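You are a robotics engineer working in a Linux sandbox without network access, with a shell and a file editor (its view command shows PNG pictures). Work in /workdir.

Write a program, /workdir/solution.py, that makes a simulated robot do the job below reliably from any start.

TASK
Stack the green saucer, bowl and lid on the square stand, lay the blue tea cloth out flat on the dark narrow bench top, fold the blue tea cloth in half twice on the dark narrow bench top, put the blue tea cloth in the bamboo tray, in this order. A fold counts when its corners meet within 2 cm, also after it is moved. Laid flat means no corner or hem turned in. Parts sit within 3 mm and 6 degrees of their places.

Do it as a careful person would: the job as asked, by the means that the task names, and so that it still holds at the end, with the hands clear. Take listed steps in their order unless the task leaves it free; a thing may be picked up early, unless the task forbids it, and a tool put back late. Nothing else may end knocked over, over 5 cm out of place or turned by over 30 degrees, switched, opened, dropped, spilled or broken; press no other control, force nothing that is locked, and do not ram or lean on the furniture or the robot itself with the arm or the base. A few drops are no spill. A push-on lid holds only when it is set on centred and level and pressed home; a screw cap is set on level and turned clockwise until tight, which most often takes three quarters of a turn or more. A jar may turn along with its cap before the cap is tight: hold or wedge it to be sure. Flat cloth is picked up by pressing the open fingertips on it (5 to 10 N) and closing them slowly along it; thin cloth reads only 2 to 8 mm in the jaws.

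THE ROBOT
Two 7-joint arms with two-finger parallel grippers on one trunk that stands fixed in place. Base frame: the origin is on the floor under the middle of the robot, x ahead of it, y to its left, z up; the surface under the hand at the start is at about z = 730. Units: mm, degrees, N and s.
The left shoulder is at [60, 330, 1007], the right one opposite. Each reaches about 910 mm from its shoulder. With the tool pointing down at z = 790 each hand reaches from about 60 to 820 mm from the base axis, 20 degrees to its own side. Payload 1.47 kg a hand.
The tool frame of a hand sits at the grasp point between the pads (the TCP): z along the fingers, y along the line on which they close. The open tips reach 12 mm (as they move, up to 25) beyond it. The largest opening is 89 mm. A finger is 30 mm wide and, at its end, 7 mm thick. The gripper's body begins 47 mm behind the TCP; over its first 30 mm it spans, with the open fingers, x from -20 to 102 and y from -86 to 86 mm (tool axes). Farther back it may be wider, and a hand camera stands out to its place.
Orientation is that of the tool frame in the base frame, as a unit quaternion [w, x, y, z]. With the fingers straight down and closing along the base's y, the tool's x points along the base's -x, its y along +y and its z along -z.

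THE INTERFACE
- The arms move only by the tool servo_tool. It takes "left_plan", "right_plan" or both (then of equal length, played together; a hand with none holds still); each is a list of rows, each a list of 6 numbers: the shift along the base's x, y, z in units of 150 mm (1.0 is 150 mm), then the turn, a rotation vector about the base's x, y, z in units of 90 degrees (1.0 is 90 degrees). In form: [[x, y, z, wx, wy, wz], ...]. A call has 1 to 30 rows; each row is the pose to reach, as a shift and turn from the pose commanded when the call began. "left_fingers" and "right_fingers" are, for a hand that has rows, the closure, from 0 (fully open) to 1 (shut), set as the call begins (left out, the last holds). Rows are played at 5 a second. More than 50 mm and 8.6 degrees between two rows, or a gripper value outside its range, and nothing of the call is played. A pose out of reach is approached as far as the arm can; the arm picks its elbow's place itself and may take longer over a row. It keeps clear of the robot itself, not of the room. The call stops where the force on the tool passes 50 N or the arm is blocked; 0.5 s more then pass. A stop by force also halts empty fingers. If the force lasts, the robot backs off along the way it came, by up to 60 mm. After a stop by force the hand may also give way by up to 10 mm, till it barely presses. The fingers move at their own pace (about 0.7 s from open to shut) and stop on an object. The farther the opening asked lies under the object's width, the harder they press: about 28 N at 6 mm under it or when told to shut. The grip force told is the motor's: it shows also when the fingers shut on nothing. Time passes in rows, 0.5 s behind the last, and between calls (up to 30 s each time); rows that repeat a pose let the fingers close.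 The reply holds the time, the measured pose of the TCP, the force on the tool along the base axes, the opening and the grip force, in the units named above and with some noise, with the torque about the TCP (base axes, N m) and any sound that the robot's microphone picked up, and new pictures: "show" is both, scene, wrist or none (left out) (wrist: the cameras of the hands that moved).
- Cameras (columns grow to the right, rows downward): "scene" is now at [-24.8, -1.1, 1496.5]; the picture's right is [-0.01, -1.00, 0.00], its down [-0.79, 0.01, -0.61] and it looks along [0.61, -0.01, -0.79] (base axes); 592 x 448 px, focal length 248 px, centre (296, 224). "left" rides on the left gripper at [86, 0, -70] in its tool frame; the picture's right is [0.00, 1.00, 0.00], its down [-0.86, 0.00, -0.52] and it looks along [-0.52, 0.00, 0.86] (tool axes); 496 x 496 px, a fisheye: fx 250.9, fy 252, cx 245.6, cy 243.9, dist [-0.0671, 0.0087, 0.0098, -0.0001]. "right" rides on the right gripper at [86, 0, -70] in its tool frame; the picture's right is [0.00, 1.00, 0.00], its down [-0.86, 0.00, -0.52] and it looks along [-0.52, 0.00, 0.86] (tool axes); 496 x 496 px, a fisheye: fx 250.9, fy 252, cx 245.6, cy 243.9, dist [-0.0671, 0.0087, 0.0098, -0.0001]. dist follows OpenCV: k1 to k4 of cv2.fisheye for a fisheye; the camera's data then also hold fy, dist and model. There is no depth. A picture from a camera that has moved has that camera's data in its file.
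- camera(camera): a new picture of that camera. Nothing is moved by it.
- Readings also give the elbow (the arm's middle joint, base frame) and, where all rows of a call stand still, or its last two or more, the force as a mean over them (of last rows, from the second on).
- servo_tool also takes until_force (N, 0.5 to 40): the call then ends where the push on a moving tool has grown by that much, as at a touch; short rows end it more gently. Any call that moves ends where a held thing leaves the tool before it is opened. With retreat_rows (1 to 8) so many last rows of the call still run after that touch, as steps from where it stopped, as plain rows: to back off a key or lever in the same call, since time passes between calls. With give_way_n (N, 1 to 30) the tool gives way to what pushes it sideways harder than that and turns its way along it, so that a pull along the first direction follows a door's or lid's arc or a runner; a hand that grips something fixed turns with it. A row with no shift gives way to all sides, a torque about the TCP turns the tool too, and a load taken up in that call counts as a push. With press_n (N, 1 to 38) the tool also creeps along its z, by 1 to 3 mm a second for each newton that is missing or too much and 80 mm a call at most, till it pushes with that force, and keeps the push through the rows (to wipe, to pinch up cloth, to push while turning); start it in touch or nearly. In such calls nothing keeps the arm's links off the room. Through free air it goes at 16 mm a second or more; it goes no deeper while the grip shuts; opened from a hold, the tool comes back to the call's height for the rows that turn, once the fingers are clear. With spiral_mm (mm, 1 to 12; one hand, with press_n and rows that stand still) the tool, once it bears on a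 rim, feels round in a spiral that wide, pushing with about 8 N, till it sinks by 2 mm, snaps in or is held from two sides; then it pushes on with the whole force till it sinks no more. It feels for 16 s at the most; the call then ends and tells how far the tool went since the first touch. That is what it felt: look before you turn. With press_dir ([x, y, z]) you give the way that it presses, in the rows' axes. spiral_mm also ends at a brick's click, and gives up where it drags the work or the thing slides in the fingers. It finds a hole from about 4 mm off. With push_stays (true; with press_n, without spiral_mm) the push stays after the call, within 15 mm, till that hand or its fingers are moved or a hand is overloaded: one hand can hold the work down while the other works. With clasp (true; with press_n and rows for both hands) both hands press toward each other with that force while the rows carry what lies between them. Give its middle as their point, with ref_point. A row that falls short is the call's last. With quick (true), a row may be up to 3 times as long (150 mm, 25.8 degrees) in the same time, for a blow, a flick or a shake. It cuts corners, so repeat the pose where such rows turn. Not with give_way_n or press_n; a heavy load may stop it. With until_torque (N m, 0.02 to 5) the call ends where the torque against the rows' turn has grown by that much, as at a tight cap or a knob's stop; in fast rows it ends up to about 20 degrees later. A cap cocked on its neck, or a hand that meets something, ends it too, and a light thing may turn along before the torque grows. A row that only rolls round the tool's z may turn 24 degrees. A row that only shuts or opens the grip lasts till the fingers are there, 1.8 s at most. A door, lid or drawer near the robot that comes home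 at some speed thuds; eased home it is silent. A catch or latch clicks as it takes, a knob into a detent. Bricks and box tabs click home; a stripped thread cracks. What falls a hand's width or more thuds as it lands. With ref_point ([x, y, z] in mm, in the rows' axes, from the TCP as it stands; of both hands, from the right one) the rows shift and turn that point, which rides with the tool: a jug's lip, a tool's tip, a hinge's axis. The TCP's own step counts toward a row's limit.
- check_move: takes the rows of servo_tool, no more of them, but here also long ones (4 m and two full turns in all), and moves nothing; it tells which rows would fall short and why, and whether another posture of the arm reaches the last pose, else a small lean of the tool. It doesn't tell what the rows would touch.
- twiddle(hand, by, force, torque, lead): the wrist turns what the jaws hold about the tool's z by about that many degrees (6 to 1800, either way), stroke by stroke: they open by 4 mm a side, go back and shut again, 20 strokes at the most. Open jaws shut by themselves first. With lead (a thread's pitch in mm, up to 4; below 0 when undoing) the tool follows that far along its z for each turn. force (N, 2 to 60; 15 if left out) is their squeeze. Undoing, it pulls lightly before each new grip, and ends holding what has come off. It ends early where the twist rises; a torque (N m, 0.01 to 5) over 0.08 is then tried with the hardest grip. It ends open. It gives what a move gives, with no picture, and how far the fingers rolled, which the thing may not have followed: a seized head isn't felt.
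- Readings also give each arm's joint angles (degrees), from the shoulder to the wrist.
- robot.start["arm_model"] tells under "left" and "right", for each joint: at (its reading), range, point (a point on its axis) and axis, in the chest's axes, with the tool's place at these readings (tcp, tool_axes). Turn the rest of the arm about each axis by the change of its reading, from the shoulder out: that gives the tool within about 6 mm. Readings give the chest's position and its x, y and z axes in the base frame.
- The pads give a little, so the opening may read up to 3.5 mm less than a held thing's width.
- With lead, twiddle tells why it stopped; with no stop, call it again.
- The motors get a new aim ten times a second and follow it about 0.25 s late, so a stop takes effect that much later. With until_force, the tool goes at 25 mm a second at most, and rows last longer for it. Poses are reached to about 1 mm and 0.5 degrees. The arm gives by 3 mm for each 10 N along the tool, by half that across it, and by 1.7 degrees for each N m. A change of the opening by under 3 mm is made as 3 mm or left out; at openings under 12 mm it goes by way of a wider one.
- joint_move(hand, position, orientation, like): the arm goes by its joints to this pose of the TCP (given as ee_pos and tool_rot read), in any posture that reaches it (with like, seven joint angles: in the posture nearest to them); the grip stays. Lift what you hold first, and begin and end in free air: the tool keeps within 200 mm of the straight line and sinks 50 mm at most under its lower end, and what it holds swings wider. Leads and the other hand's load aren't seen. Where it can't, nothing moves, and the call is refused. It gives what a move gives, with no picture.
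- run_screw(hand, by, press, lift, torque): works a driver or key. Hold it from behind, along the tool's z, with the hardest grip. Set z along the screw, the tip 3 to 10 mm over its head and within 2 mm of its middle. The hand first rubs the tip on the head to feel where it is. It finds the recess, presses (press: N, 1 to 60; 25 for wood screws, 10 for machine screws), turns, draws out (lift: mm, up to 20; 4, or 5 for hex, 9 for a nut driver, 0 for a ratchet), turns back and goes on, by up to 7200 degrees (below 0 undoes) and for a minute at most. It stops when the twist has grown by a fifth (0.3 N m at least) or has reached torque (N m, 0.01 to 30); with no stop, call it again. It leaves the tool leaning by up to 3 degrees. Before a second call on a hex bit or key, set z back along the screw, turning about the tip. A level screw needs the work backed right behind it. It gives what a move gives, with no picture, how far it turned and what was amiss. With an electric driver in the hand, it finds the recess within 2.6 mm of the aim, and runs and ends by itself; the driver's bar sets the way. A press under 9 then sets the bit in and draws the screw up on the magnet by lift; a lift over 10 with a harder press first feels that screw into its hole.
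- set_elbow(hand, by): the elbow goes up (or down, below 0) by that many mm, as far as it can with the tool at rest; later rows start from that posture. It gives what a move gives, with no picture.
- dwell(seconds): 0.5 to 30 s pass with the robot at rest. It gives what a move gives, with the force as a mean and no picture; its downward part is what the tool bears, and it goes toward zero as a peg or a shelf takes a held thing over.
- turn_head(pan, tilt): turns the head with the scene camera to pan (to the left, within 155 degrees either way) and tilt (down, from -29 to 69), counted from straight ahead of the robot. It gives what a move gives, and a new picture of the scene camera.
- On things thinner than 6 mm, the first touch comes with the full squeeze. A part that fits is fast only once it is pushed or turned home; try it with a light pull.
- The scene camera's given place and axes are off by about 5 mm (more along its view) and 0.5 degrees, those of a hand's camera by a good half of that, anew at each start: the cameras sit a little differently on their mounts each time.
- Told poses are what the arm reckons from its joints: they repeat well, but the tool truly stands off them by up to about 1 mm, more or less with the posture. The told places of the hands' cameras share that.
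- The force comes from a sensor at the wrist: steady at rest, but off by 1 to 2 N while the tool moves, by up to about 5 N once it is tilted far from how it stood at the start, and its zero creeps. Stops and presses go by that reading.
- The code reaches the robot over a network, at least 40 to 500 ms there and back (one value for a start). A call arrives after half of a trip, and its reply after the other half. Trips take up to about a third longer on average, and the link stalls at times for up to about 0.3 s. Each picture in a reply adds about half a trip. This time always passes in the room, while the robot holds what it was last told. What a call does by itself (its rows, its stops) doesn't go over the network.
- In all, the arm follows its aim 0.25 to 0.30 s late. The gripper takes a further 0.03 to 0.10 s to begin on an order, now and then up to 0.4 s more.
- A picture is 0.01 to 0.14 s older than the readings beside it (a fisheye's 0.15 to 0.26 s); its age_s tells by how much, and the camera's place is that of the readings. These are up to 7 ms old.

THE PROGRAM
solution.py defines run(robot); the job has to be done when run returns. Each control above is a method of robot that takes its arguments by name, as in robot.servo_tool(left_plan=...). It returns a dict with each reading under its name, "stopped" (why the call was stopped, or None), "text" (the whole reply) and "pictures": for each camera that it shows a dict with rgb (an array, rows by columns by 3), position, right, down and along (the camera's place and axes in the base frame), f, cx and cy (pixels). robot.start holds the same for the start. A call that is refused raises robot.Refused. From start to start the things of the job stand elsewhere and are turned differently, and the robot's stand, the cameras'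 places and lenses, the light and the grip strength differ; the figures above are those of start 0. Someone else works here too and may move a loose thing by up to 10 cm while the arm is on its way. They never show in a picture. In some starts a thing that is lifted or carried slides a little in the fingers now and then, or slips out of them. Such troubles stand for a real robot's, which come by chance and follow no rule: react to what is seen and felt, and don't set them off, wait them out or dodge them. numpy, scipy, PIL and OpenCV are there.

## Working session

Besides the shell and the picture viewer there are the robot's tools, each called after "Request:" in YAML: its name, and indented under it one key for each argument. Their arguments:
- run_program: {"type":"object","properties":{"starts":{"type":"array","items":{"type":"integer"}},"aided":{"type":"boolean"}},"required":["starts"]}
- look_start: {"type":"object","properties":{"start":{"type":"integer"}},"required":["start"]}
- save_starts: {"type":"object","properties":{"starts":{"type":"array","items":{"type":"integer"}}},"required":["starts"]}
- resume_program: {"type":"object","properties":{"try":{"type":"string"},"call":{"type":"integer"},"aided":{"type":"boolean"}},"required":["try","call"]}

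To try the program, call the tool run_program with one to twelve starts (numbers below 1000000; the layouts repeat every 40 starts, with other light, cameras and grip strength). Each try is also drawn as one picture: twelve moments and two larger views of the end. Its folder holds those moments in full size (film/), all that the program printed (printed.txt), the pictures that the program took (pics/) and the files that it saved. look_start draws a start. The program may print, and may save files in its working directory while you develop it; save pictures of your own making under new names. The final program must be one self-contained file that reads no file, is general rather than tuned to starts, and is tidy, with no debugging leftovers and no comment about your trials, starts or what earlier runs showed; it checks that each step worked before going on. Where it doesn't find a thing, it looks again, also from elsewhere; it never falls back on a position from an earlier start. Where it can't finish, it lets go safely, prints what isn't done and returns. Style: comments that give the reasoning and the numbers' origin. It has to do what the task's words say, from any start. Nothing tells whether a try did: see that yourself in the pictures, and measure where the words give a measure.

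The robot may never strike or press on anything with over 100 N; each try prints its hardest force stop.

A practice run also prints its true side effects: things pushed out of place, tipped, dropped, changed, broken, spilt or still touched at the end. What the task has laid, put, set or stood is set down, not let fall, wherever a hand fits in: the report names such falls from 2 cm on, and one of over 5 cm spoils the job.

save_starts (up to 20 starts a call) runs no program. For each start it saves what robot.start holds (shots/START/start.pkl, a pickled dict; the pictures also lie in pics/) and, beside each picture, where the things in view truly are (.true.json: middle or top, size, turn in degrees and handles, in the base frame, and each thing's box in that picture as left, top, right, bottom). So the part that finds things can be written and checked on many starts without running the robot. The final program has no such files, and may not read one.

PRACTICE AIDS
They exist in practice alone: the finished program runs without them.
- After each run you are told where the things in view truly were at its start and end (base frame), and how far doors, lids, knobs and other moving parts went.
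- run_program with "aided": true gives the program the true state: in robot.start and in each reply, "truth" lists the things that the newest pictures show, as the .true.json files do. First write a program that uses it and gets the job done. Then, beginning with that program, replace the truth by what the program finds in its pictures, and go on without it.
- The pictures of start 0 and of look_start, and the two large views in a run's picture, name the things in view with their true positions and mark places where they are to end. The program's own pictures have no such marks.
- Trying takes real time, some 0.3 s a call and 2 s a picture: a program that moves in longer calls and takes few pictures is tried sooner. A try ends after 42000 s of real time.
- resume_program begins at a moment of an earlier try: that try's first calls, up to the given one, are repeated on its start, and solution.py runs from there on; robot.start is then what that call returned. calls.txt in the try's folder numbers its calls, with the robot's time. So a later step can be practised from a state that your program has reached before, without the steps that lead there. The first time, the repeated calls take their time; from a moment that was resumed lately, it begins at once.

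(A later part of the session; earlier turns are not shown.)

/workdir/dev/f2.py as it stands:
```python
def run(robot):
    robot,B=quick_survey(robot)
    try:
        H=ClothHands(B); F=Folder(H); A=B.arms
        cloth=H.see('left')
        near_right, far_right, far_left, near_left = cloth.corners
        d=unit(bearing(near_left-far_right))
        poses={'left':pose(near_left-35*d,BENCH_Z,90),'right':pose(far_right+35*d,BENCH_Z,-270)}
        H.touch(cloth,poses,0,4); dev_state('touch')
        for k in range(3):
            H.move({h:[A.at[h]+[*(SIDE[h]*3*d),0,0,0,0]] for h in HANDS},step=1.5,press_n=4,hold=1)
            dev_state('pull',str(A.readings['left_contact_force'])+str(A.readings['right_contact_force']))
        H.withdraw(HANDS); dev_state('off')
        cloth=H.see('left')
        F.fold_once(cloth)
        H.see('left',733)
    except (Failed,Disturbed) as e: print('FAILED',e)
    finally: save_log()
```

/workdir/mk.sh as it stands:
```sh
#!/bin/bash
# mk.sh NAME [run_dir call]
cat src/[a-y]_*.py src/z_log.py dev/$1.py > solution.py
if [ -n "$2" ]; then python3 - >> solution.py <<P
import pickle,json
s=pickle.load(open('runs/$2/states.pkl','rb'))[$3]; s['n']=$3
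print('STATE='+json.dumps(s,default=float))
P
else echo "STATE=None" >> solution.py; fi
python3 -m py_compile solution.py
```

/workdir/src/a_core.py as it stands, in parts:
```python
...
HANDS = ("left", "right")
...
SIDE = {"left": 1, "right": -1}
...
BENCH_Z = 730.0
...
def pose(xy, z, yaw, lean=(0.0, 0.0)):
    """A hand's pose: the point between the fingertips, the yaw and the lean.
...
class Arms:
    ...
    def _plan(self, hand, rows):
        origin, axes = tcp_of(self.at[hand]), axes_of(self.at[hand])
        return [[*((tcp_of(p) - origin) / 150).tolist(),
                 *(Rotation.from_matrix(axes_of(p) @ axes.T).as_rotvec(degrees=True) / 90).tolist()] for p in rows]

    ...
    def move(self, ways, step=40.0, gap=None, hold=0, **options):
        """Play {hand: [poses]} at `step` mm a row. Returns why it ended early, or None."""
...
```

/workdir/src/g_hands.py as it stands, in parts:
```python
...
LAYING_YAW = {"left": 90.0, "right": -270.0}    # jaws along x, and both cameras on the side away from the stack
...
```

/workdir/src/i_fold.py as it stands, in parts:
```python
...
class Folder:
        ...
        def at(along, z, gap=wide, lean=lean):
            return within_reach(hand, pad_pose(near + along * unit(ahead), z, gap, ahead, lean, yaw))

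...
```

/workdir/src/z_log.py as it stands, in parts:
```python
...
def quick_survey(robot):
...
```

```bash
cd /workdir; python3 f2.py 074; grep -h '   \[' runs/074_*/dev.txt | cut -c1-170
```

```text
1 e199 . !reach !reach !reach !reach !reach !meet !meet !reach !meet !reach !empty !empty !empty !meet !reach !reach !reach !reach !reach !reach !reach !meet !reach !reach !reach !reach
19 e350 . lays1 up13 len274 end 588.4 lean [-10. 0.4]
      -10,-0 z3(12) -1,+10 z3(12) up1:-1,+10 z3(12) shu:-0,+10 z3(12) han:+8,+11 z5(19) in:-12,-1 z2(16) -12,-1 z3(16)
28 e299 . !reach !reach !empty !empty !empty !empty !empty !empty !reach !empty !meet !reach !reach !meet
45 e300 . !reach !meet !meet !reach
49 e399 . lays2 up11 len270 end 639.6 lean [-9.9 0.5]
      +2,-3 z3(8) -3,-2 z3(8) up1:-3,-2 z3(8) shu:-3,-2 z3(8) !one +10,-7 z7(19) +11,-7 z5(17) up1:+6,-4 z14(17) shu:+2,-4 z18(19) han:-15,-2 z21(29) in:+4,+2 z29(29) +6,+12 z5(17)
66 e298 . lays2 up12 len268 end 539.7 lean [-10. 0.1]
      -0,-2 z3(6) -2,+0 z3(6) up1:-2,+0 z3(6) shu:-2,+0 z3(6) han:+6,-1 z8(12) in:-0,-2 z3(10) -0,-2 z3(10)
83 e200 . !reach !meet !reach !reach !reach !reach !reach !reach !reach !reach !reach !meet !meet !meet !reach !reach !reach !reach !meet !empty !reach !reach
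95 e399 . lays2 up12 len272 end 638.5 lean [-8.3 1.2]
      -7,-4 z3(12) -4,+6 z3(11) up1:-4,+6 z3(11) shu:-4,+6 z3(11) han:+17,+4 z9(27) in:-8,-3 z5(16) -8,-4 z5(16)
98 e400 . lays1 up9 len270 end 642.1 lean [-5.7 3.1]
      -4,+1 z3(14) +0,+4 z3(14) up1:+0,+4 z3(13) shu:+1,+4 z3(14) han:+8,+4 z1(21) in:-4,+0 z2(14) -4,+0 z2(14)
105 e350 . lays2 up13 len270 end 588.8 lean [-10. 0.4]
      -10,-6 z14(18) -6,+9 z14(19) up1:-6,+9 z14(19) shu:-7,+10 z15(20) han:+31,-10 z11(39) in:-8,-6 z12(15) -8,-6 z12(15)
   [59] right hand out of reach, approached as far as the arm can: row 11 (row 11: the arm would meet the robot's body; short by 4.0 mm and 0.0 degrees)
   [81] left hand out of reach, approached as far as the arm can: row 11 (row 11: the arm would meet the robot's body; short by 5.0 mm and 0.0 degrees)
   [125] right hand out of reach, approached as far as the arm can: row 10 (row 10: the arm would meet the robot's body; short by 5.0 mm and 0.0 degrees)
   [146] right hand out of reach, approached as far as the arm can: row 10 (row 10: the arm would meet the robot's body; short by 4.0 mm and 0.0 degrees)
   [167] right hand out of reach, approached as far as the arm can: row 11 (row 11: the arm would meet the robot's body; short by 5.0 mm and 0.0 degrees)
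   [224] right hand out of reach, approached as far as the arm can: row 11 (row 11: the arm would meet the robot's body; short by 8.0 mm and 0.0 degrees)
   [292] right hand out of reach, approached as far as the arm can: row 11 (row 11: the arm would meet the robot's body; short by 4.0 mm and 0.0 degrees)
   [384] right hand out of reach, approached as far as the arm can: row 11 (row 11: the arm would meet the robot's body; short by 5.0 mm and 0.0 degrees)
   [421] right hand out of reach, approached as far as the arm can: row 11 (row 11: the arm would meet the robot's body; short by 5.0 mm and 0.0 degrees)
   [443] left hand out of reach, approached as far as the arm can: row 11 (row 11: the arm would meet the robot's body; short by 4.0 mm and 0.0 degrees)
   [475] right hand out of reach, approached as far as the arm can: row 10 (row 10: the arm would meet the robot's body; short by 5.0 mm and 0.0 degrees)
   [510] right hand out of reach, approached as far as the arm can: row 10 (row 10: the arm would meet the robot's body; short by 5.0 mm and 0.0 degrees)
   [544] left hand out of reach, approached as far as the arm can: row 11 (row 11: the arm would meet the robot's body; short by 4.0 mm and 0.0 degrees)
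   [566] left hand out of reach, approached as far as the arm can: row 11 (row 11: the arm would meet the robot's body; short by 8.0 mm and 0.0 degrees)
   [611] left hand out of reach, approached as far as the arm can: row 11 (row 11: the arm would meet the robot's body; short by 4.0 mm and 0.0 degrees)
   [643] right hand out of reach, approached as far as the arm can: row 11 (row 11: the arm would meet the robot's body; short by 4.0 mm and 0.0 degrees)
   [664] right hand out of reach, approached as far as the arm can: row 11 (row 11: the arm would meet the robot's body; short by 5.0 mm and 0.0 degrees)
   [695] right hand out of reach, approached as far as the arm can: row 11 (row 11: the arm would meet the robot's body; short by 4.0 mm and 0.0 degrees)
   [48] right hand out of reach, approached as far as the arm can: row 14 (row 14: the arm would meet the robot's body; short by 5.0 mm and 0.0 degrees)
   [69] right hand out of reach, approached as far as the arm can: row 13 (row 13: the arm would meet the robot's body; short by 4.0 mm and 0.0 degrees)
   [130] stopped in row 3 (right hand): the held thing left the tool; the commanded pose is now the measured one
   [162] stopped in row 3 (right hand): the held thing left the tool; the commanded pose is now the measured one
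   [236] right hand out of reach, approached as far as the arm can: row 12 (row 12: the arm would meet the robot's body; short by 5.0 mm and 0.0 degrees)
   [403] right hand out of reach, approached as far as the arm can: row 13 (row 13: the arm would meet the robot's body; short by 4.0 mm and 0.0 degrees)
   [424] right hand out of reach, approached as far as the arm can: row 13 (row 13: the arm would meet the robot's body; short by 5.0 mm and 0.0 degrees)
   [61] right hand out of reach, approached as far as the arm can: row 14 (row 14: the arm would meet the robot's body; short by 5.0 mm and 0.0 degrees)
   [378] right hand out of reach, approached as far as the arm can: row 14 (row 14: the arm would meet the robot's body; short by 4.0 mm and 0.0 degrees)
   [175] stopped in row 3 (right hand): the held thing left the tool; the commanded pose is now the measured one
   [58] right hand out of reach, approached as far as the arm can: row 11 (row 11: the arm would meet the robot's body; short by 4.0 mm and 0.0 degrees)
   [97] left hand out of reach, approached as far as the arm can: row 9 (row 9: the arm would meet the robot's body; short by 4.0 mm and 0.0 degrees)
   [140] left hand out of reach, approached as far as the arm can: row 11 (row 11: the arm would meet the robot's body; short by 5.0 mm and 0.0 degrees)
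   [162] left hand out of reach, approached as far as the arm can: row 10 (row 10: the arm would meet the robot's body; short by 5.0 mm and 0.0 degrees)
   [185] left hand out of reach, approached as far as the arm can: row 10 (row 10: the arm would meet the robot's body; short by 4.0 mm and 0.0 degrees)
   [207] right hand out of reach, approached as far as the arm can: row 10 (row 10: the arm would meet the robot's body; short by 5.0 mm and 0.0 degrees)
   [230] left hand out of reach, approached as far as the arm can: row 10 (row 10: the arm would meet the robot's body; short by 5.0 mm and 0.0 degrees)
   [264] right hand out of reach, approached as far as the arm can: row 11 (row 11: the arm would meet the robot's body; short by 4.0 mm and 0.0 degrees)
   [285] right hand out of reach, approached as far as the arm can: row 10 (row 10: the arm would meet the robot's body; short by 5.0 mm and 0.0 degrees)
   [329] right hand out of reach, approached as far as the arm can: row 10 (row 10: the arm would meet the robot's body; short by 4.0 mm and 0.0 degrees)
   [473] right hand out of reach, approached as far as the arm can: row 11 (row 11: the arm would meet the robot's body; short by 4.0 mm and 0.0 degrees)
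   [495] right hand out of reach, approached as far as the arm can: row 11 (row 11: the arm would meet the robot's body; short by 5.0 mm and 0.0 degrees)
   [516] right hand out of reach, approached as far as the arm can: row 10 (row 10: the arm would meet the robot's body; short by 5.0 mm and 0.0 degrees)
   [566] right hand out of reach, approached as far as the arm can: row 11 (row 11: the arm would meet the robot's body; short by 4.0 mm and 0.0 degrees)
   [631] right hand out of reach, approached as far as the arm can: row 11 (row 11: the arm would meet the robot's body; short by 5.0 mm and 0.0 degrees)
   [678] right hand out of reach, approached as far as the arm can: row 11 (row 11: the arm would meet the robot's body; short by 5.0 mm and 0.0 degrees)
```

```bash
cd /workdir; sed -n 57,61p runs/074_start1/calls.txt | cut -c1-300; sed -n 46,49p runs/074_start28/calls.txt | cut -c1-300;  sed -n 1,200p runs/074_start49/dev.txt | tail -22 | cut -c1-190; head -40 runs/074_start28/dev.txt | cut -c1-170
cat > dev/p1.py <<'E'
def run(robot):
    robot,B=quick_survey(robot); A=B.arms; first=[1]
    def probe(hand,stops):
        rows=[]; last=A.at[hand]
        plan=A._plan(hand,stops)
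        r=robot.check_move(**{hand+'_plan':plan})
        if first: first.pop(); print({k:v for k,v in r.items() if k not in('truth','pictures')})
        m=re.findall(r'row (\d+)',r['text']); return int(m[0])-1 if m else None
    for lane in(10,60):
        A.move({h:[pose((350,lane+SIDE[h]*117),1000,LAYING_YAW[h])] for h in HANDS},hold=1)
        print('lane',lane,[A.readings[h+'_joint angles'] for h in HANDS],[A.readings[h+'_elbow'] for h in HANDS])
        for z in(11,35,62):
            o=[]
            for lean in(-10,0,5,10,15,20,28):
                xs=np.arange(400,160,-8.5)
                r=[probe(h,[pose((x,lane+SIDE[h]*117),BENCH_Z+z,LAYING_YAW[h],(lean,0)) for x in xs]) for h in HANDS]
                o.append('%d:'%lean+'/'.join('-' if i is None else '%.0f'%xs[i] for i in r))
            print(' z',z,' '.join(o))
E
./mk.sh p1
```

```text
57 138.2 s servo_tool
58 142.3 s servo_tool
59 145.9 s servo_tool
60 147.8 s servo_tool
61 150.0 s servo_tool
46 99.9 s servo_tool
47 103.1 s servo_tool
48 106.9 s servo_tool
49 108.6 s servo_tool
 #150 see     gap 26.7 39.9 | 669,45,1 662,46,1 666,41,4 670,44,3 top11 op0.26 SPREAD 8.5 | d 146 143 w 145 140 dent 4.0
   over -127.4 yaw -4.2
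 #158 see     gap 26.7 70.5 | 516,-89,1 517,-82,1 512,-86,4 515,-90,3 top11 op0.26 SPREAD 8.5 | d 128 117 w 141 144 dent 3.7
   out of tray 223
   over 18.8 yaw -2.1
 #167 up17    gap 26.7 87.6 | 517,-89,1 518,-82,1 513,-86,4 516,-90,3 top22 op0.26 SPREAD 8.5 
 #174 shut    gap 26.7 8.4 | 516,-89,1 517,-82,1 512,-85,4 515,-90,3 top23 op0.25 SPREAD 8.5 
   [175] stopped in row 3 (right hand): the held thing left the tool; the commanded pose is now the measured one
  !! stopped in row 3 (right hand): the held thing left the tool; the commanded pose is now the measured one
 #184 see     gap 39.9 39.6 | 563,-71,7 561,-60,8 575,-71,1 570,-74,1 top16 op0.27 SPREAD 19.1 | d 138 149 w 142 142 dent 6.6
   out of tray 230
   over -167.4 yaw -0.9
 #196 see     gap 39.9 69.6 | 377,-71,3 375,-61,3 389,-71,-2 385,-75,-2 top13 op0.27 SPREAD 17.9 | d 120 124 w 142 144 dent 5.1
   out of tray 232
   over 19.0 yaw 0.2
 #205 up18    gap 39.9 87.6 | 382,-72,13 382,-64,16 390,-70,2 386,-73,3 top28 op0.26 SPREAD 17.2 
 #212 shut    gap 39.9 8.4 | 383,-71,22 384,-64,25 388,-70,7 383,-73,9 top28 op0.26 SPREAD 19.4 
 #213 hang    gap 39.9 2.7 | 472,-71,185 480,-63,189 460,-66,168 462,-71,174 top189 op0.08 SPREAD 29.2 
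 #215 in      gap 39.9 3.3 | 663,-325,31 655,-318,41 661,-318,12 665,-322,16 top41 op0.25 SPREAD 29.6 
 #221 see     gap 39.9 24.0 | 664,-334,11 655,-333,11 663,-319,6 668,-323,6 top21 op0.28 SPREAD 17.1 | d 144 140 w 139 151 dent 8.0
   out of tray -10
 #224 END     gap 39.9 24.0 | 664,-334,11 655,-333,11 663,-319,6 668,-323,6 top21 op0.28 SPREAD 17.1 real 1112
edge 299 offset {'left': array([ 1.2,  0.7, -0.8]), 'right': array([-2.1,  4.4,  3.2])} calls 24
STACKED #24 edge 299 lane -159 140 .
 #26 see     gap 88.8 88.8 | 496,1,1 459,94,2 512,139,1 547,-81,1 top57 op0.32 | d 115 239 w 149 163 dent 22.8
pairs 2.80(0.9 0.8 228/270) 1.46(0.9 0.1 168/177) 1.41(0.3 0.9 218/242) 1.36(0.3 0.9 232/270) 1.32(0.8 0.2 170/268)
  pull [517. 116. 142.] [ 544.  -56. -306.] to 270
 #37 see     gap 0.0 0.0 | 488,-28,1 428,75,1 565,125,1 562,-148,1 top46 op0.45 | d 218 106 w 212 241 dent 20.3
pairs 2.84(0.9 0.9 277/270) 1.97(0.9 0.6 177/270) 1.70(0.6 0.9 287/270)
   awkward 0
  take [522.  94. 105.   0.   0.] [ 516. -119. -281.    0.    0.]
 #43 pinched gap 2.0 1.6 | 492,-27,3 422,67,2 542,124,1 547,-132,17 top45 op0.38 
 #45 taut    gap 2.0 1.6 | 449,-127,53 438,120,79 435,124,248 481,-116,236 top281 op0.13 L 249 169 245 186 D 318 287 
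   [48] right hand out of reach, approached as far as the arm can: row 14 (row 14: the arm would meet the robot's body; short by 5.0 mm and 0.0 degrees)
  !! out of reach
 #58 see     gap 40.0 39.6 | 263,20,-32 375,-15,1 589,23,8 394,-36,0 top31 op0.39 | d 325 181 w 147 140 dent 20.1
pairs 2.11(0.9 0.7 293/270)
   awkward 0
  take [318. -14. 169.   0.   0.] [ 589.  -28. -163.    0.    0.]
 #64 pinched gap 2.0 2.0 | 251,1,-16 379,-13,1 609,1,8 396,-35,0 top31 op0.34 
 #66 taut    gap 2.0 2.0 | 450,181,260 468,28,138 452,-148,238 461,31,104 top287 op0.22 
   [69] right hand out of reach, approached as far as the arm can: row 13 (row 13: the arm would meet the robot's body; short by 4.0 mm and 0.0 degrees)
  !! out of reach
 #79 see     gap 40.0 40.0 | 585,61,11 445,-4,1 314,-101,1 425,-29,2 top43 op0.38 | d 211 272 w 155 116 dent 38.1
pairs 1.54(0.4 0.7 220/252) 1.25(0.7 0.6 123/148) 1.19(0.6 0.1 280/270) 1.13(0.1 0.7 200/270) 0.98(0.3 0.1 268/270)
   awkward 92
   awkward inf
  fetch [-9. 25.] -110
 #92 see     gap 40.0 54.8 | 549,-159,6 516,-14,1 431,139,1 494,6,2 top36 op0.39 | d 191 137 w 279 184 dent 44.3
pairs 1.63(0.4 0.6 212/231) 1.40(0.6 0.5 127/156) 1.18(0.6 0.2 145/189) 1.17(0.4 0.0 260/270)
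  pull [506.  23. 282.] [ 524. -149.  -35.] to 231
 #106 see     gap 0.0 0.0 | 554,-144,1 533,38,1 425,172,1 516,67,4 top30 op0.47 | d 219 162 w 277 244 dent 51.8
pairs 1.88(0.7 0.4 253/265) 1.15(0.4 0.5 130/140) 0.97(0.4 0.3 156/180)
   awkward 0
  take [496.  72. 287.   0.  -0.] [ 499. -131. -263.    0.    0.]
 #114 pinched gap 2.0 0.0 | 554,-146,1 542,39,1 433,179,1 509,58,1 top29 op0.45 
  !! the fingers are empty
 #123 see     gap 40.0 40.0 | 554,-146,2 532,45,1 419,176,1 514,65,1 top27 op0.48 | d 237 165 w 289 242 dent 62.3
pairs 2.00(0.7 0.5 259/270) 1.22(0.5 0.4 128/143) 1.07(0.5 0.3 153/183)
   awkward 0
  take [490.  73. 293.   0.  -0.] [ 499. -131. -263.    0.    0.]
   [130] stopped in row 3 (right hand): the held thing left the tool; the commanded pose is now the measured one
```

Request:
run_program:
  starts: [27]
  aided: true

```text
start 27: the program ran to its end; ended at 94 s after 110 calls; force stops 0; side effects: none; picture: runs/075_start27/film.png
truly, at the start (base frame, mm): square brewing stand middle [726.0, 199.0, 737.0], turned -67.0 degrees; green saucer middle [768.0, 401.0, 739.0], turned 50.0 degrees; brewing bowl middle [622.0, 358.0, 753.0], turned -130.0 degrees; brewing bowl lid middle [569.0, 234.0, 743.0], turned -73.0 degrees; blue tea cloth middle [777.0, 60.0, 745.0], its own corners [[768.0, 8.0, 731.0], [742.0, 120.0, 731.0], [881.0, 114.0, 731.0], [794.0, -67.0, 731.0]], 30% lying open; dark narrow bench top top [724.0, -265.0, 730.0], turned -90.0 degrees; cloth tray top [700.0, -255.0, 735.0], turned -90.0 degrees; small pink petal middle [488.0, 697.0, 769.0], turned 0.0 degrees; small pink petal middle [488.0, 765.0, 769.0], turned 0.0 degrees; small pink petal middle [558.0, 731.0, 769.0], turned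 0.0 degrees; small pink petal middle [488.0, 833.0, 769.0], turned 0.0 degrees; lotus bud middle [627.0, 713.0, 796.0], turned -90.0 degrees; petal rack middle [553.0, 765.0, 740.0], turned -90.0 degrees; small pink petal middle [558.0, 799.0, 769.0], turned 0.0 degrees; seed pod middle [628.0, 825.0, 771.0], turned 90.0 degrees; bamboo tray middle [700.0, -255.0, 739.0], turned -90.0 degrees
truly, at the end (base frame, mm): square brewing stand middle [726.0, 199.0, 737.0], turned -67.0 degrees; green saucer middle [768.0, 401.0, 739.0], turned 50.0 degrees; brewing bowl middle [622.0, 358.0, 753.0], turned -130.0 degrees; brewing bowl lid middle [569.0, 234.0, 743.0], turned -73.0 degrees; blue tea cloth middle [777.0, 60.0, 745.0], its own corners [[768.0, 8.0, 731.0], [742.0, 120.0, 731.0], [881.0, 114.0, 731.0], [794.0, -67.0, 731.0]], 30% lying open; dark narrow bench top top [724.0, -265.0, 730.0], turned -90.0 degrees; cloth tray top [700.0, -255.0, 735.0], turned -90.0 degrees
lane 10 [[52.8, -25.4, -14.6, 131.1, -6.8, 73.5, -48.6], [15.7, -23.2, 18.5, 128.8, 7.4, 73.5, 120.6]] [[22.1, 401.1, 1294.0], [-11.0, -333.1, 1296.1]]
{'stopped': None, 'text': 'every row is in reach', 'every row is in reach': ''}
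 z 11 -10:-/- 0:-/- 5:-/- 10:-/- 15:213/222 20:222/230 28:222/298
 z 35 -10:-/- 0:-/- 5:-/- 10:-/- 15:-/- 20:-/256 28:-/324
 z 62 -10:-/- 0:-/- 5:-/- 10:-/- 15:-/- 20:-/- 28:-/264
lane 60 [[51.1, -31.7, -18.4, 135.0, -10.1, 75.4, -52.3], [16.7, -17.0, 23.5, 123.3, 7.0, 72.5, 127.1]] [[3.1, 427.0, 1281.9], [15.9, -321.1, 1301.0]]
 z 11 -10:-/- 0:-/- 5:162/- 10:188/- 15:222/213 20:230/222 28:230/230
 z 35 -10:-/- 0:-/- 5:-/- 10:170/- 15:204/- 20:230/- 28:256/230
 z 62 -10:-/- 0:-/- 5:-/- 10:-/- 15:162/- 20:213/- 28:272/-
```

```bash
cd /workdir && ls && wc -l src/*.py dev/*.py && cat mk.sh
```

```text
__pycache__
cv.py
dev
dl.sh
f2.py
ft.py
hg.py
hv.py
kin.py
last.sh
lay.py
lp.py
ls1.py
lv.py
mk.sh
mont.py
pics
pr.sh
pv.py
runs
shots
show.py
sm.py
sm.sh
solution.py
src
src_old1
src_old2
src_old3
src_old4
start0
t10.py
t11.py
t12.py
t13.py
t14.py
t15.py
t16.py
t17.py
t18.py
t19.py
t2.py
t3.py
t4.py
t5.py
t6.py
t7.py
t8.py
t9.py
tab.py
tv.py
v
   233 src/a_core.py
   121 src/b_view.py
   141 src/c_find.py
   160 src/d_cloth.py
   146 src/e_bench.py
   245 src/f_stack.py
   153 src/g_hands.py
   293 src/h_spread.py
   170 src/i_fold.py
    69 src/j_job.py
    90 src/z_log.py
   106 dev/base0.py
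    44 dev/c1.py
    18 dev/c2.py
    13 dev/c3.py
    32 dev/c4.py
    10 dev/c5.py
    13 dev/c6.py
    41 dev/c7.py
    14 dev/c8.py
    69 dev/c9.py
    16 dev/e1.py
    23 dev/e10.py
    21 dev/e11.py
    20 dev/e12.py
    11 dev/e13.py
    17 dev/e14.py
    14 dev/e15.py
    20 dev/e16.py
    23 dev/e17.py
    19 dev/e18.py
    17 dev/e19.py
    24 dev/e2.py
    19 dev/e3.py
    13 dev/e4.py
    12 dev/e5.py
    25 dev/e6.py
    22 dev/e7.py
    16 dev/e8.py
    32 dev/e9.py
    10 dev/f1.py
    21 dev/f10.py
     9 dev/f11.py
    18 dev/f2.py
    10 dev/f3.py
    25 dev/f4.py
    25 dev/f5.py
    30 dev/f6.py
    18 dev/f7.py
    25 dev/f8.py
    29 dev/f9.py
    17 dev/full.py
    23 dev/i1.py
    15 dev/k1.py
    30 dev/l1.py
    28 dev/n1.py
    33 dev/n2.py
    22 dev/n3.py
    93 dev/old_fold_pleat.py
    18 dev/p1.py
     9 dev/s1.py
  3053 total
#!/bin/bash
# mk.sh NAME [run_dir call]
cat src/[a-y]_*.py src/z_log.py dev/$1.py > solution.py
if [ -n "$2" ]; then python3 - >> solution.py <<P
import pickle,json
s=pickle.load(open('runs/$2/states.pkl','rb'))[$3]; s['n']=$3
print('STATE='+json.dumps(s,default=float))
P
else echo "STATE=None" >> solution.py; fi
python3 -m py_compile solution.py
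```

```bash
cd /workdir && cat src/a_core.py src/b_view.py
```

```text
"""Stack a tea set, then spread, fold and put away a tea cloth.

Lengths are in mm, angles in degrees and forces in N, all in the base frame.
"""
import re
from itertools import product
from typing import NamedTuple

import cv2
import numpy as np
from scipy import ndimage
from scipy.optimize import minimize
from scipy.spatial.transform import Rotation

HANDS = ("left", "right")
OTHER = {"left": "right", "right": "left"}
SIDE = {"left": 1, "right": -1}
SHOULDER = {"left": np.array([60.0, 330.0]), "right": np.array([60.0, -330.0])}
BENCH_Z = 730.0
BENCH_DEPTH = 447.0         # from the front edge to the wall behind
MAX_GAP = 89.0
TIP = 25.0                  # nearly shut fingertips end this far beyond the TCP
CAMERA = (86.0, 0.0, -70.0)  # in the tool frame
UPRIGHT_REACH = 700.0       # from the shoulder with the tool upright: 649 of arm + 76 of wrist, less a reserve
WRIST_HEIGHT = 272.0        # from the fingertips back to the wrist's bend


class Failed(Exception):
    """A step could not be done; the message says which and why."""


def unit(angle):
    """Level unit vector at this bearing."""
    return np.array([np.cos(np.radians(angle)), np.sin(np.radians(angle))])


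def bearing(vector):
    return float(np.degrees(np.arctan2(vector[1], vector[0])))


def wrap(angle, period=360.0):
    return (angle + period / 2) % period - period / 2


def norm(vector):
    return np.linalg.norm(vector, axis=-1)


# ---------------------------------------------------------------- moving the arms

def pose(xy, z, yaw, lean=(0.0, 0.0)):
    """A hand's pose: the point between the fingertips, the yaw and the lean.

    At yaw 0 the jaws close along y and the camera is on the robot's side. Yaw
    is not wrapped, so a move turns the way that the last joint allows. Lean is
    a level vector: where the fingers point, and by how many degrees.
    """
    return np.array([xy[0], xy[1], z, yaw, lean[0], lean[1]], float)


def raised(p, by):
    return p + [0, 0, by, 0, 0, 0]


def axes_of(p):
    """The tool's axes, as columns, at this pose."""
    turn = Rotation.from_rotvec([p[5], -p[4], 0], degrees=True) * Rotation.from_euler("z", p[3], degrees=True)
    return turn.as_matrix() @ np.diag([-1.0, 1.0, -1.0])


def tcp_of(p):
    return p[:3] - TIP * axes_of(p)[:, 2]


def yaw_range(hand, xy):
    """Yaws that the last joint allows: all but those that point the camera at the shoulder."""
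    out = bearing(np.asarray(xy) - SHOULDER[hand])
    return (out + 12, out + 348) if hand == "left" else (out - 348, out - 12)


def least_lean(hand, xy, z):
    """The way out from the shoulder, and the least lean that way (below 0: inward) at which a point is reached."""
    out = np.asarray(xy) - SHOULDER[hand]
    # A raised wrist leaves less of the arm's 649 mm for the level reach.
    lost = 649 - np.sqrt(max(649 ** 2 - (z + WRIST_HEIGHT - 1007) ** 2, 0))
    missing = norm(out) + lost - UPRIGHT_REACH
    return out / norm(out), np.degrees(np.arcsin(np.clip(missing / (WRIST_HEIGHT - 25 * np.sign(missing)), -1, 0.6)))


def lean_to_reach(hand, xy, z=BENCH_Z):
    out, least = least_lean(hand, xy, z)
    return out * max(least, 0)


def within_reach(hand, p):
    """The pose, leaned outward as much more as it takes to reach it."""
    out, least = least_lean(hand, p[:2], p[2])
    return pose(p, p[2], p[3], p[4:] + out * max(least - p[4:] @ out, 0))


def short_by(gap):
    """How much less far than TIP the fingertips reach at an opening: they swing out on an arc."""
    return 13 * (gap / MAX_GAP) ** 3


def balls(hand, p, gap):
    """Middles and radii of balls that enclose a hand and its forearm. The elbow stays above the shoulder."""
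    own = np.array([(0, -gap / 2, 5, 25), (0, gap / 2, 5, 25), (0, -20 - gap / 3, -45, 35), (0, 20 + gap / 3, -45, 35),
                    (45, 0, -75, 40), (85, 0, -80, 38), (0, 0, -100, 50), (0, 0, -150, 50), (0, 0, -200, 50), (0, 0, -247, 50)])
    middles = tcp_of(p) + own[:, :3] @ axes_of(p).T
    forearm = np.linspace(middles[-1], (100, 270 * SIDE[hand], 1290), 8)[1:5]
    return np.vstack([middles, forearm]), np.append(own[:, 3], [60] * len(forearm))


def apart(poses, gaps):
    """The distance between the two arms at these poses and openings."""
    (left, left_radii), (right, right_radii) = (balls(hand, poses[hand], gaps[hand]) for hand in HANDS)
    return (norm(left[:, None] - right) - left_radii[:, None] - right_radii).min()


class Arms:
    """Moves the hands through lists of poses and keeps the newest readings."""

    def __init__(self, robot):
        self.robot = robot
        self.readings = dict(robot.start)
        self.at = {}
        for hand in HANDS:
            # The last joint's sign tells at which end of its range the hand starts.
            wound = self.readings[hand + "_joint angles"][6] > 0
            self.at[hand] = pose((0, 0), 0, 360.0 * SIDE[hand] * wound)
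            self.sync(hand)

    def gap(self, hand):
        return self.readings[hand + "_finger_gap"]

    def push(self, hand):
        """Upward force on the tool."""
        return self.readings[hand + "_contact_force"][2]

    def axes(self, hand):
        w, x, y, z = self.readings[hand + "_tool_rot"]
        return Rotation.from_quat([x, y, z, w]).as_matrix()

    def measured(self, hand):
        axes = self.axes(hand)
        level = axes[:2, 2]
        lean = level / max(norm(level), 1e-9) * np.degrees(np.arccos(np.clip(-axes[2, 2], -1, 1)))
        upright = Rotation.from_rotvec([lean[1], -lean[0], 0], degrees=True).inv().as_matrix() @ axes
        yaw = self.at[hand][3] + wrap(bearing(-upright[:2, 0]) - self.at[hand][3])
        tip = np.array(self.readings[hand + "_ee_pos"]) + TIP * axes[:, 2]
        return pose(tip, tip[2], yaw, lean)

    def sync(self, hand):
        self.at[hand] = self.measured(hand)

    def _rows(self, ways, step):
        """Cut the ways into rows within the limits of 50 mm and 8.6 degrees, the hands in step."""
        rows = {hand: [] for hand in ways}
        last = {hand: self.at[hand] for hand in ways}
        for targets in zip(*ways.values()):
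            count = 1
            for hand, target in zip(ways, targets):
                change = target - last[hand]
                turn = abs(change[3]) + norm(change[4:])
                count = max(count, np.ceil(norm(change[:3]) / step), np.ceil(turn / 8.2))
            for hand, target in zip(ways, targets):
                rows[hand] += list(np.linspace(last[hand], target, int(count) + 1)[1:])
                last[hand] = target
        return rows

    def _plan(self, hand, rows):
        origin, axes = tcp_of(self.at[hand]), axes_of(self.at[hand])
        return [[*((tcp_of(p) - origin) / 150).tolist(),
                 *(Rotation.from_matrix(axes_of(p) @ axes.T).as_rotvec(degrees=True) / 90).tolist()] for p in rows]

    def _would_meet(self, rows):
        """Whether the rows bring the arms too near. The robot's own check lets a hand run into the other arm."""
        gaps = {hand: self.gap(hand) for hand in HANDS}
        least = min(15, apart(self.at, gaps) - 3)
        return any(apart({**self.at, **dict(zip(rows, poses))}, gaps) < least for poses in zip(*rows.values()))

    def _fell_short(self, reply, rows, count):
        """Whether a call's end was out of reach, or a row on the way by more than a finger's thickness."""
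        if "out of reach" not in reply["text"]:
            return False
        missed = max(norm((self.measured(hand) - r[count - 1])[:3]) for hand, r in rows.items())
        return missed > 3 or max(map(float, re.findall(r"short by ([\d.]+) mm", reply["text"])), default=99) > 12

    def move(self, ways, step=40.0, gap=None, hold=0, **options):
        """Play {hand: [poses]} at `step` mm a row. Returns why it ended early, or None."""
        rows = self._rows(ways, step)
        if self._would_meet(rows):
            return "the arms would meet"
        rows = {hand: r + r[-1:] * hold for hand, r in rows.items()}
        while any(rows.values()):
            # A rotation vector can't tell a turn of over half a circle, so long turns take more calls.
            count = min(sum(abs(p[3] - self.at[hand][3]) < 150 for p in r[:30]) for hand, r in rows.items())
            call = dict(options)
            for hand in rows:
                call[hand + "_plan"] = self._plan(hand, rows[hand][:count])
                if gap is not None:
                    call[hand + "_fingers"] = float(np.clip(1 - gap / MAX_GAP, 0, 1))
            reply = self.robot.servo_tool(**call)
            self.readings.update(reply)
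            gap = None
            trouble = reply["stopped"] or ("out of reach" if self._fell_short(reply, rows, count) else None)
            for hand in rows:
                self.at[hand], rows[hand] = rows[hand][count - 1], rows[hand][count:]
                if trouble or "press_n" in options:
                    self.sync(hand)
            if trouble:
                return trouble
        return None

    def go(self, hand, *poses, **options):
        return self.move({hand: list(poses)}, **options)

    def stay(self, hands, rows, **options):
        return self.move({hand: [self.at[hand]] for hand in hands}, hold=rows - 1, **options)

    def twisted(self, hand):
        """Whether the upper arm has rolled far: left to itself, the elbow wanders till a joint meets its end."""
        return abs(self.readings[hand + "_joint angles"][2]) > 70

    def settle_posture(self, hand, target):
        """Go to a pose by the joints, with the elbow up and the wrist unflipped: from there the whole bench is reached."""
        like = [20, -20, -20, 120, -10, 75, float(SIDE[hand] * target[3] - 180)]
        x, y, z, w = Rotation.from_matrix(axes_of(target)).as_quat()
        self.readings.update(self.robot.joint_move(
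            hand=hand, position=tcp_of(target).tolist(), orientation=[w, x, y, z], like=like))
        self.at[hand] = target
        self.sync(hand)


# ---------------------------------------------------------------- pictures

def tints(rgb):
    """Brightness, ln(R/G) and ln(B/G). Shade and exposure hardly change the two ratios."""
    r, g, b = np.moveaxis(np.log(cv2.GaussianBlur(rgb, (0, 0), 1.0) + 4), -1, 0)
    return (r + g + b) / 3, r - g, b - g


def at_height(xy, z):
    xy = np.asarray(xy, float)
    return np.concatenate([xy, np.broadcast_to(np.asarray(z, float)[..., None], xy.shape[:-1] + (1,))], -1)


def grid(centre, half, step):
    """Points in rows along x and columns along y."""
    ticks = np.arange(-round(half / step), round(half / step) + 1) * step
    return np.stack(np.meshgrid(centre[0] + ticks, centre[1] + ticks, indexing="ij"), -1)


class View:
    """One picture of a hand's camera, with the place it was taken from.

    `offset` is how far the camera sits off its told place, along its own axes.
    """

    def __init__(self, picture, offset=(0.0, 0.0, 0.0)):
        self.picture = picture
        self.axes = np.array([picture["right"], picture["down"], picture["along"]], float)
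        self.place = np.array(picture["position"], float) + np.asarray(offset) @ self.axes
        # The gripper's white body fills the foot of the picture and shows the colour cast.
        rgb = np.asarray(picture["rgb"], np.float32)
        white = np.median(rgb[440:470, 200:300].reshape(-1, 3), axis=0)
        self.rgb = rgb * (white.mean() / white)
        self.light, self.red, self.blue = tints(self.rgb)
        # Edges as complex numbers: twice the normal's direction, and a size that levels off toward 1.
        # Wood's grain is mostly in the brightness, so a change of hue counts for more.
        slopes = [np.dot([1j, 1], np.stack(np.gradient(c), 1)) for c in (self.light, 2.5 * self.red, 2.5 * self.blue)]
        size = np.sqrt(sum(np.abs(s) ** 2 for s in slopes)) + 1e-6
        self.edges = sum(s ** 2 for s in slopes) / (size * (size + 0.06))

    def project(self, points):
        """Pixels (column, row) of base-frame points, by OpenCV's fisheye model."""
        pic = self.picture
        ray = (np.asarray(points, float) - self.place) @ self.axes.T
        across = np.maximum(norm(ray[..., :2]), 1e-9)
        angle = np.arctan2(across, ray[..., 2])
        bent = np.minimum(angle, 1.3)   # the polynomial means nothing outside the picture
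        scale = angle * np.polyval([*pic["dist"][::-1], 1.0], bent ** 2) / across
        return np.stack([pic["cx"] + pic["f"] * ray[..., 0] * scale, pic["cy"] + pic["fy"] * ray[..., 1] * scale], -1)

    def sample(self, image, points):
        pixels = self.project(points)
        return ndimage.map_coordinates(image, [pixels[..., 1], pixels[..., 0]], order=1)

    def sees(self, points):
        """Whether points lie within the lens's circle and above row 280, where the fingers begin."""
        pixels = self.project(points)
        return (norm(pixels - 246) < 262) & (pixels.min(-1) > 1) & (pixels[..., 0] < 494) & (pixels[..., 1] < 280)

    def support(self, outline, places):
        """How well an outline runs along the picture's edges, from -1 to 1, at each of these places."""
        points, tangents = outline
        points = np.asarray(places, float)[..., None, :] + points
        pixels = self.project(points)
        along = (self.project(points + tangents) - pixels) @ [1, 1j]
        edges = ndimage.map_coordinates(self.edges, [pixels[..., 1], pixels[..., 0]], order=1)
        return -np.real(edges * np.conj(along / np.abs(along)) ** 2).mean(-1)

    def fit(self, outline, near, within, depth=0.0):
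        """The best place for an outline `within` so far of `near` (and `depth` in height), and its support."""
        step = max(norm(near - self.place) / 160, 1.1)    # a pixel and a half: finer than an edge is wide
        places = np.vstack([at_height(grid(near, within, step).reshape(-1, 2), near[2] + dz)
                            for dz in np.linspace(-depth, depth, 2 * int(depth / step) + 1)])
        best = places[np.argmax(self.support(outline, places))]
        free = np.eye(3)[:3 if depth else 2]
        shift, support = climb(lambda s: self.support(outline, best + s @ free), np.full(len(free), step))
        return best + shift @ free, support

    def fit_tilted(self, outline, near):
        """Like `fit`, for a thing that may be tilted about its outline's middle: place, degrees of tilt, support."""
        middle = outline[0].mean(axis=0)

        def turned(tilt):
            turn = Rotation.from_rotvec([*tilt, 0], degrees=True)
            return turn.apply(outline[0] - middle) + middle, turn.apply(outline[1])

        best = near, 0.0, -1.0
        for tilt in [np.zeros(2), *(10 * unit(np.arange(0, 360, 60)).T)]:
            place = self.fit(turned(tilt), near, 10, depth=6)[0]
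            change, support = climb(lambda c: self.support(turned(tilt + c[3:]), place + c[:3]), [1, 1, 1, 3, 3])
            if support > best[2] and abs(place[2] + change[2] - near[2]) < 12:
                best = place + change[:3], norm(tilt + change[3:]), support
            if support > 0.63:      # as good as a true fit gets
                break
        return best


def climb(score, steps):
    """The change of some parameters, from zero, that gives the nearest peak of a score; and that peak."""
    simplex = np.vstack([np.zeros(len(steps)), np.diag(steps)])
    found = minimize(lambda change: -score(change), simplex[0], method="Nelder-Mead",
                     options={"initial_simplex": simplex, "xatol": 0.03, "fatol": 1e-4})
    return found.x, -found.fun


def circle(radius, z):
    """An outline: its points and their tangents."""
    angles = np.arange(0, 360, 6)
    return at_height(radius * unit(angles).T, z), at_height(unit(angles + 90).T, 0)


def square(width, yaw, z):
    sides = np.repeat(yaw + np.arange(0, 360, 90), 30)
    along = np.tile(np.linspace(-0.42, 0.42, 30), 4)    # short of the corners, which may be rounded
    return at_height(width * (unit(sides) / 2 + along * unit(sides + 90)).T, z), at_height(unit(sides + 90).T, 0)


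def joined(*outlines):
    return tuple(np.concatenate(column) for column in zip(*outlines))
```

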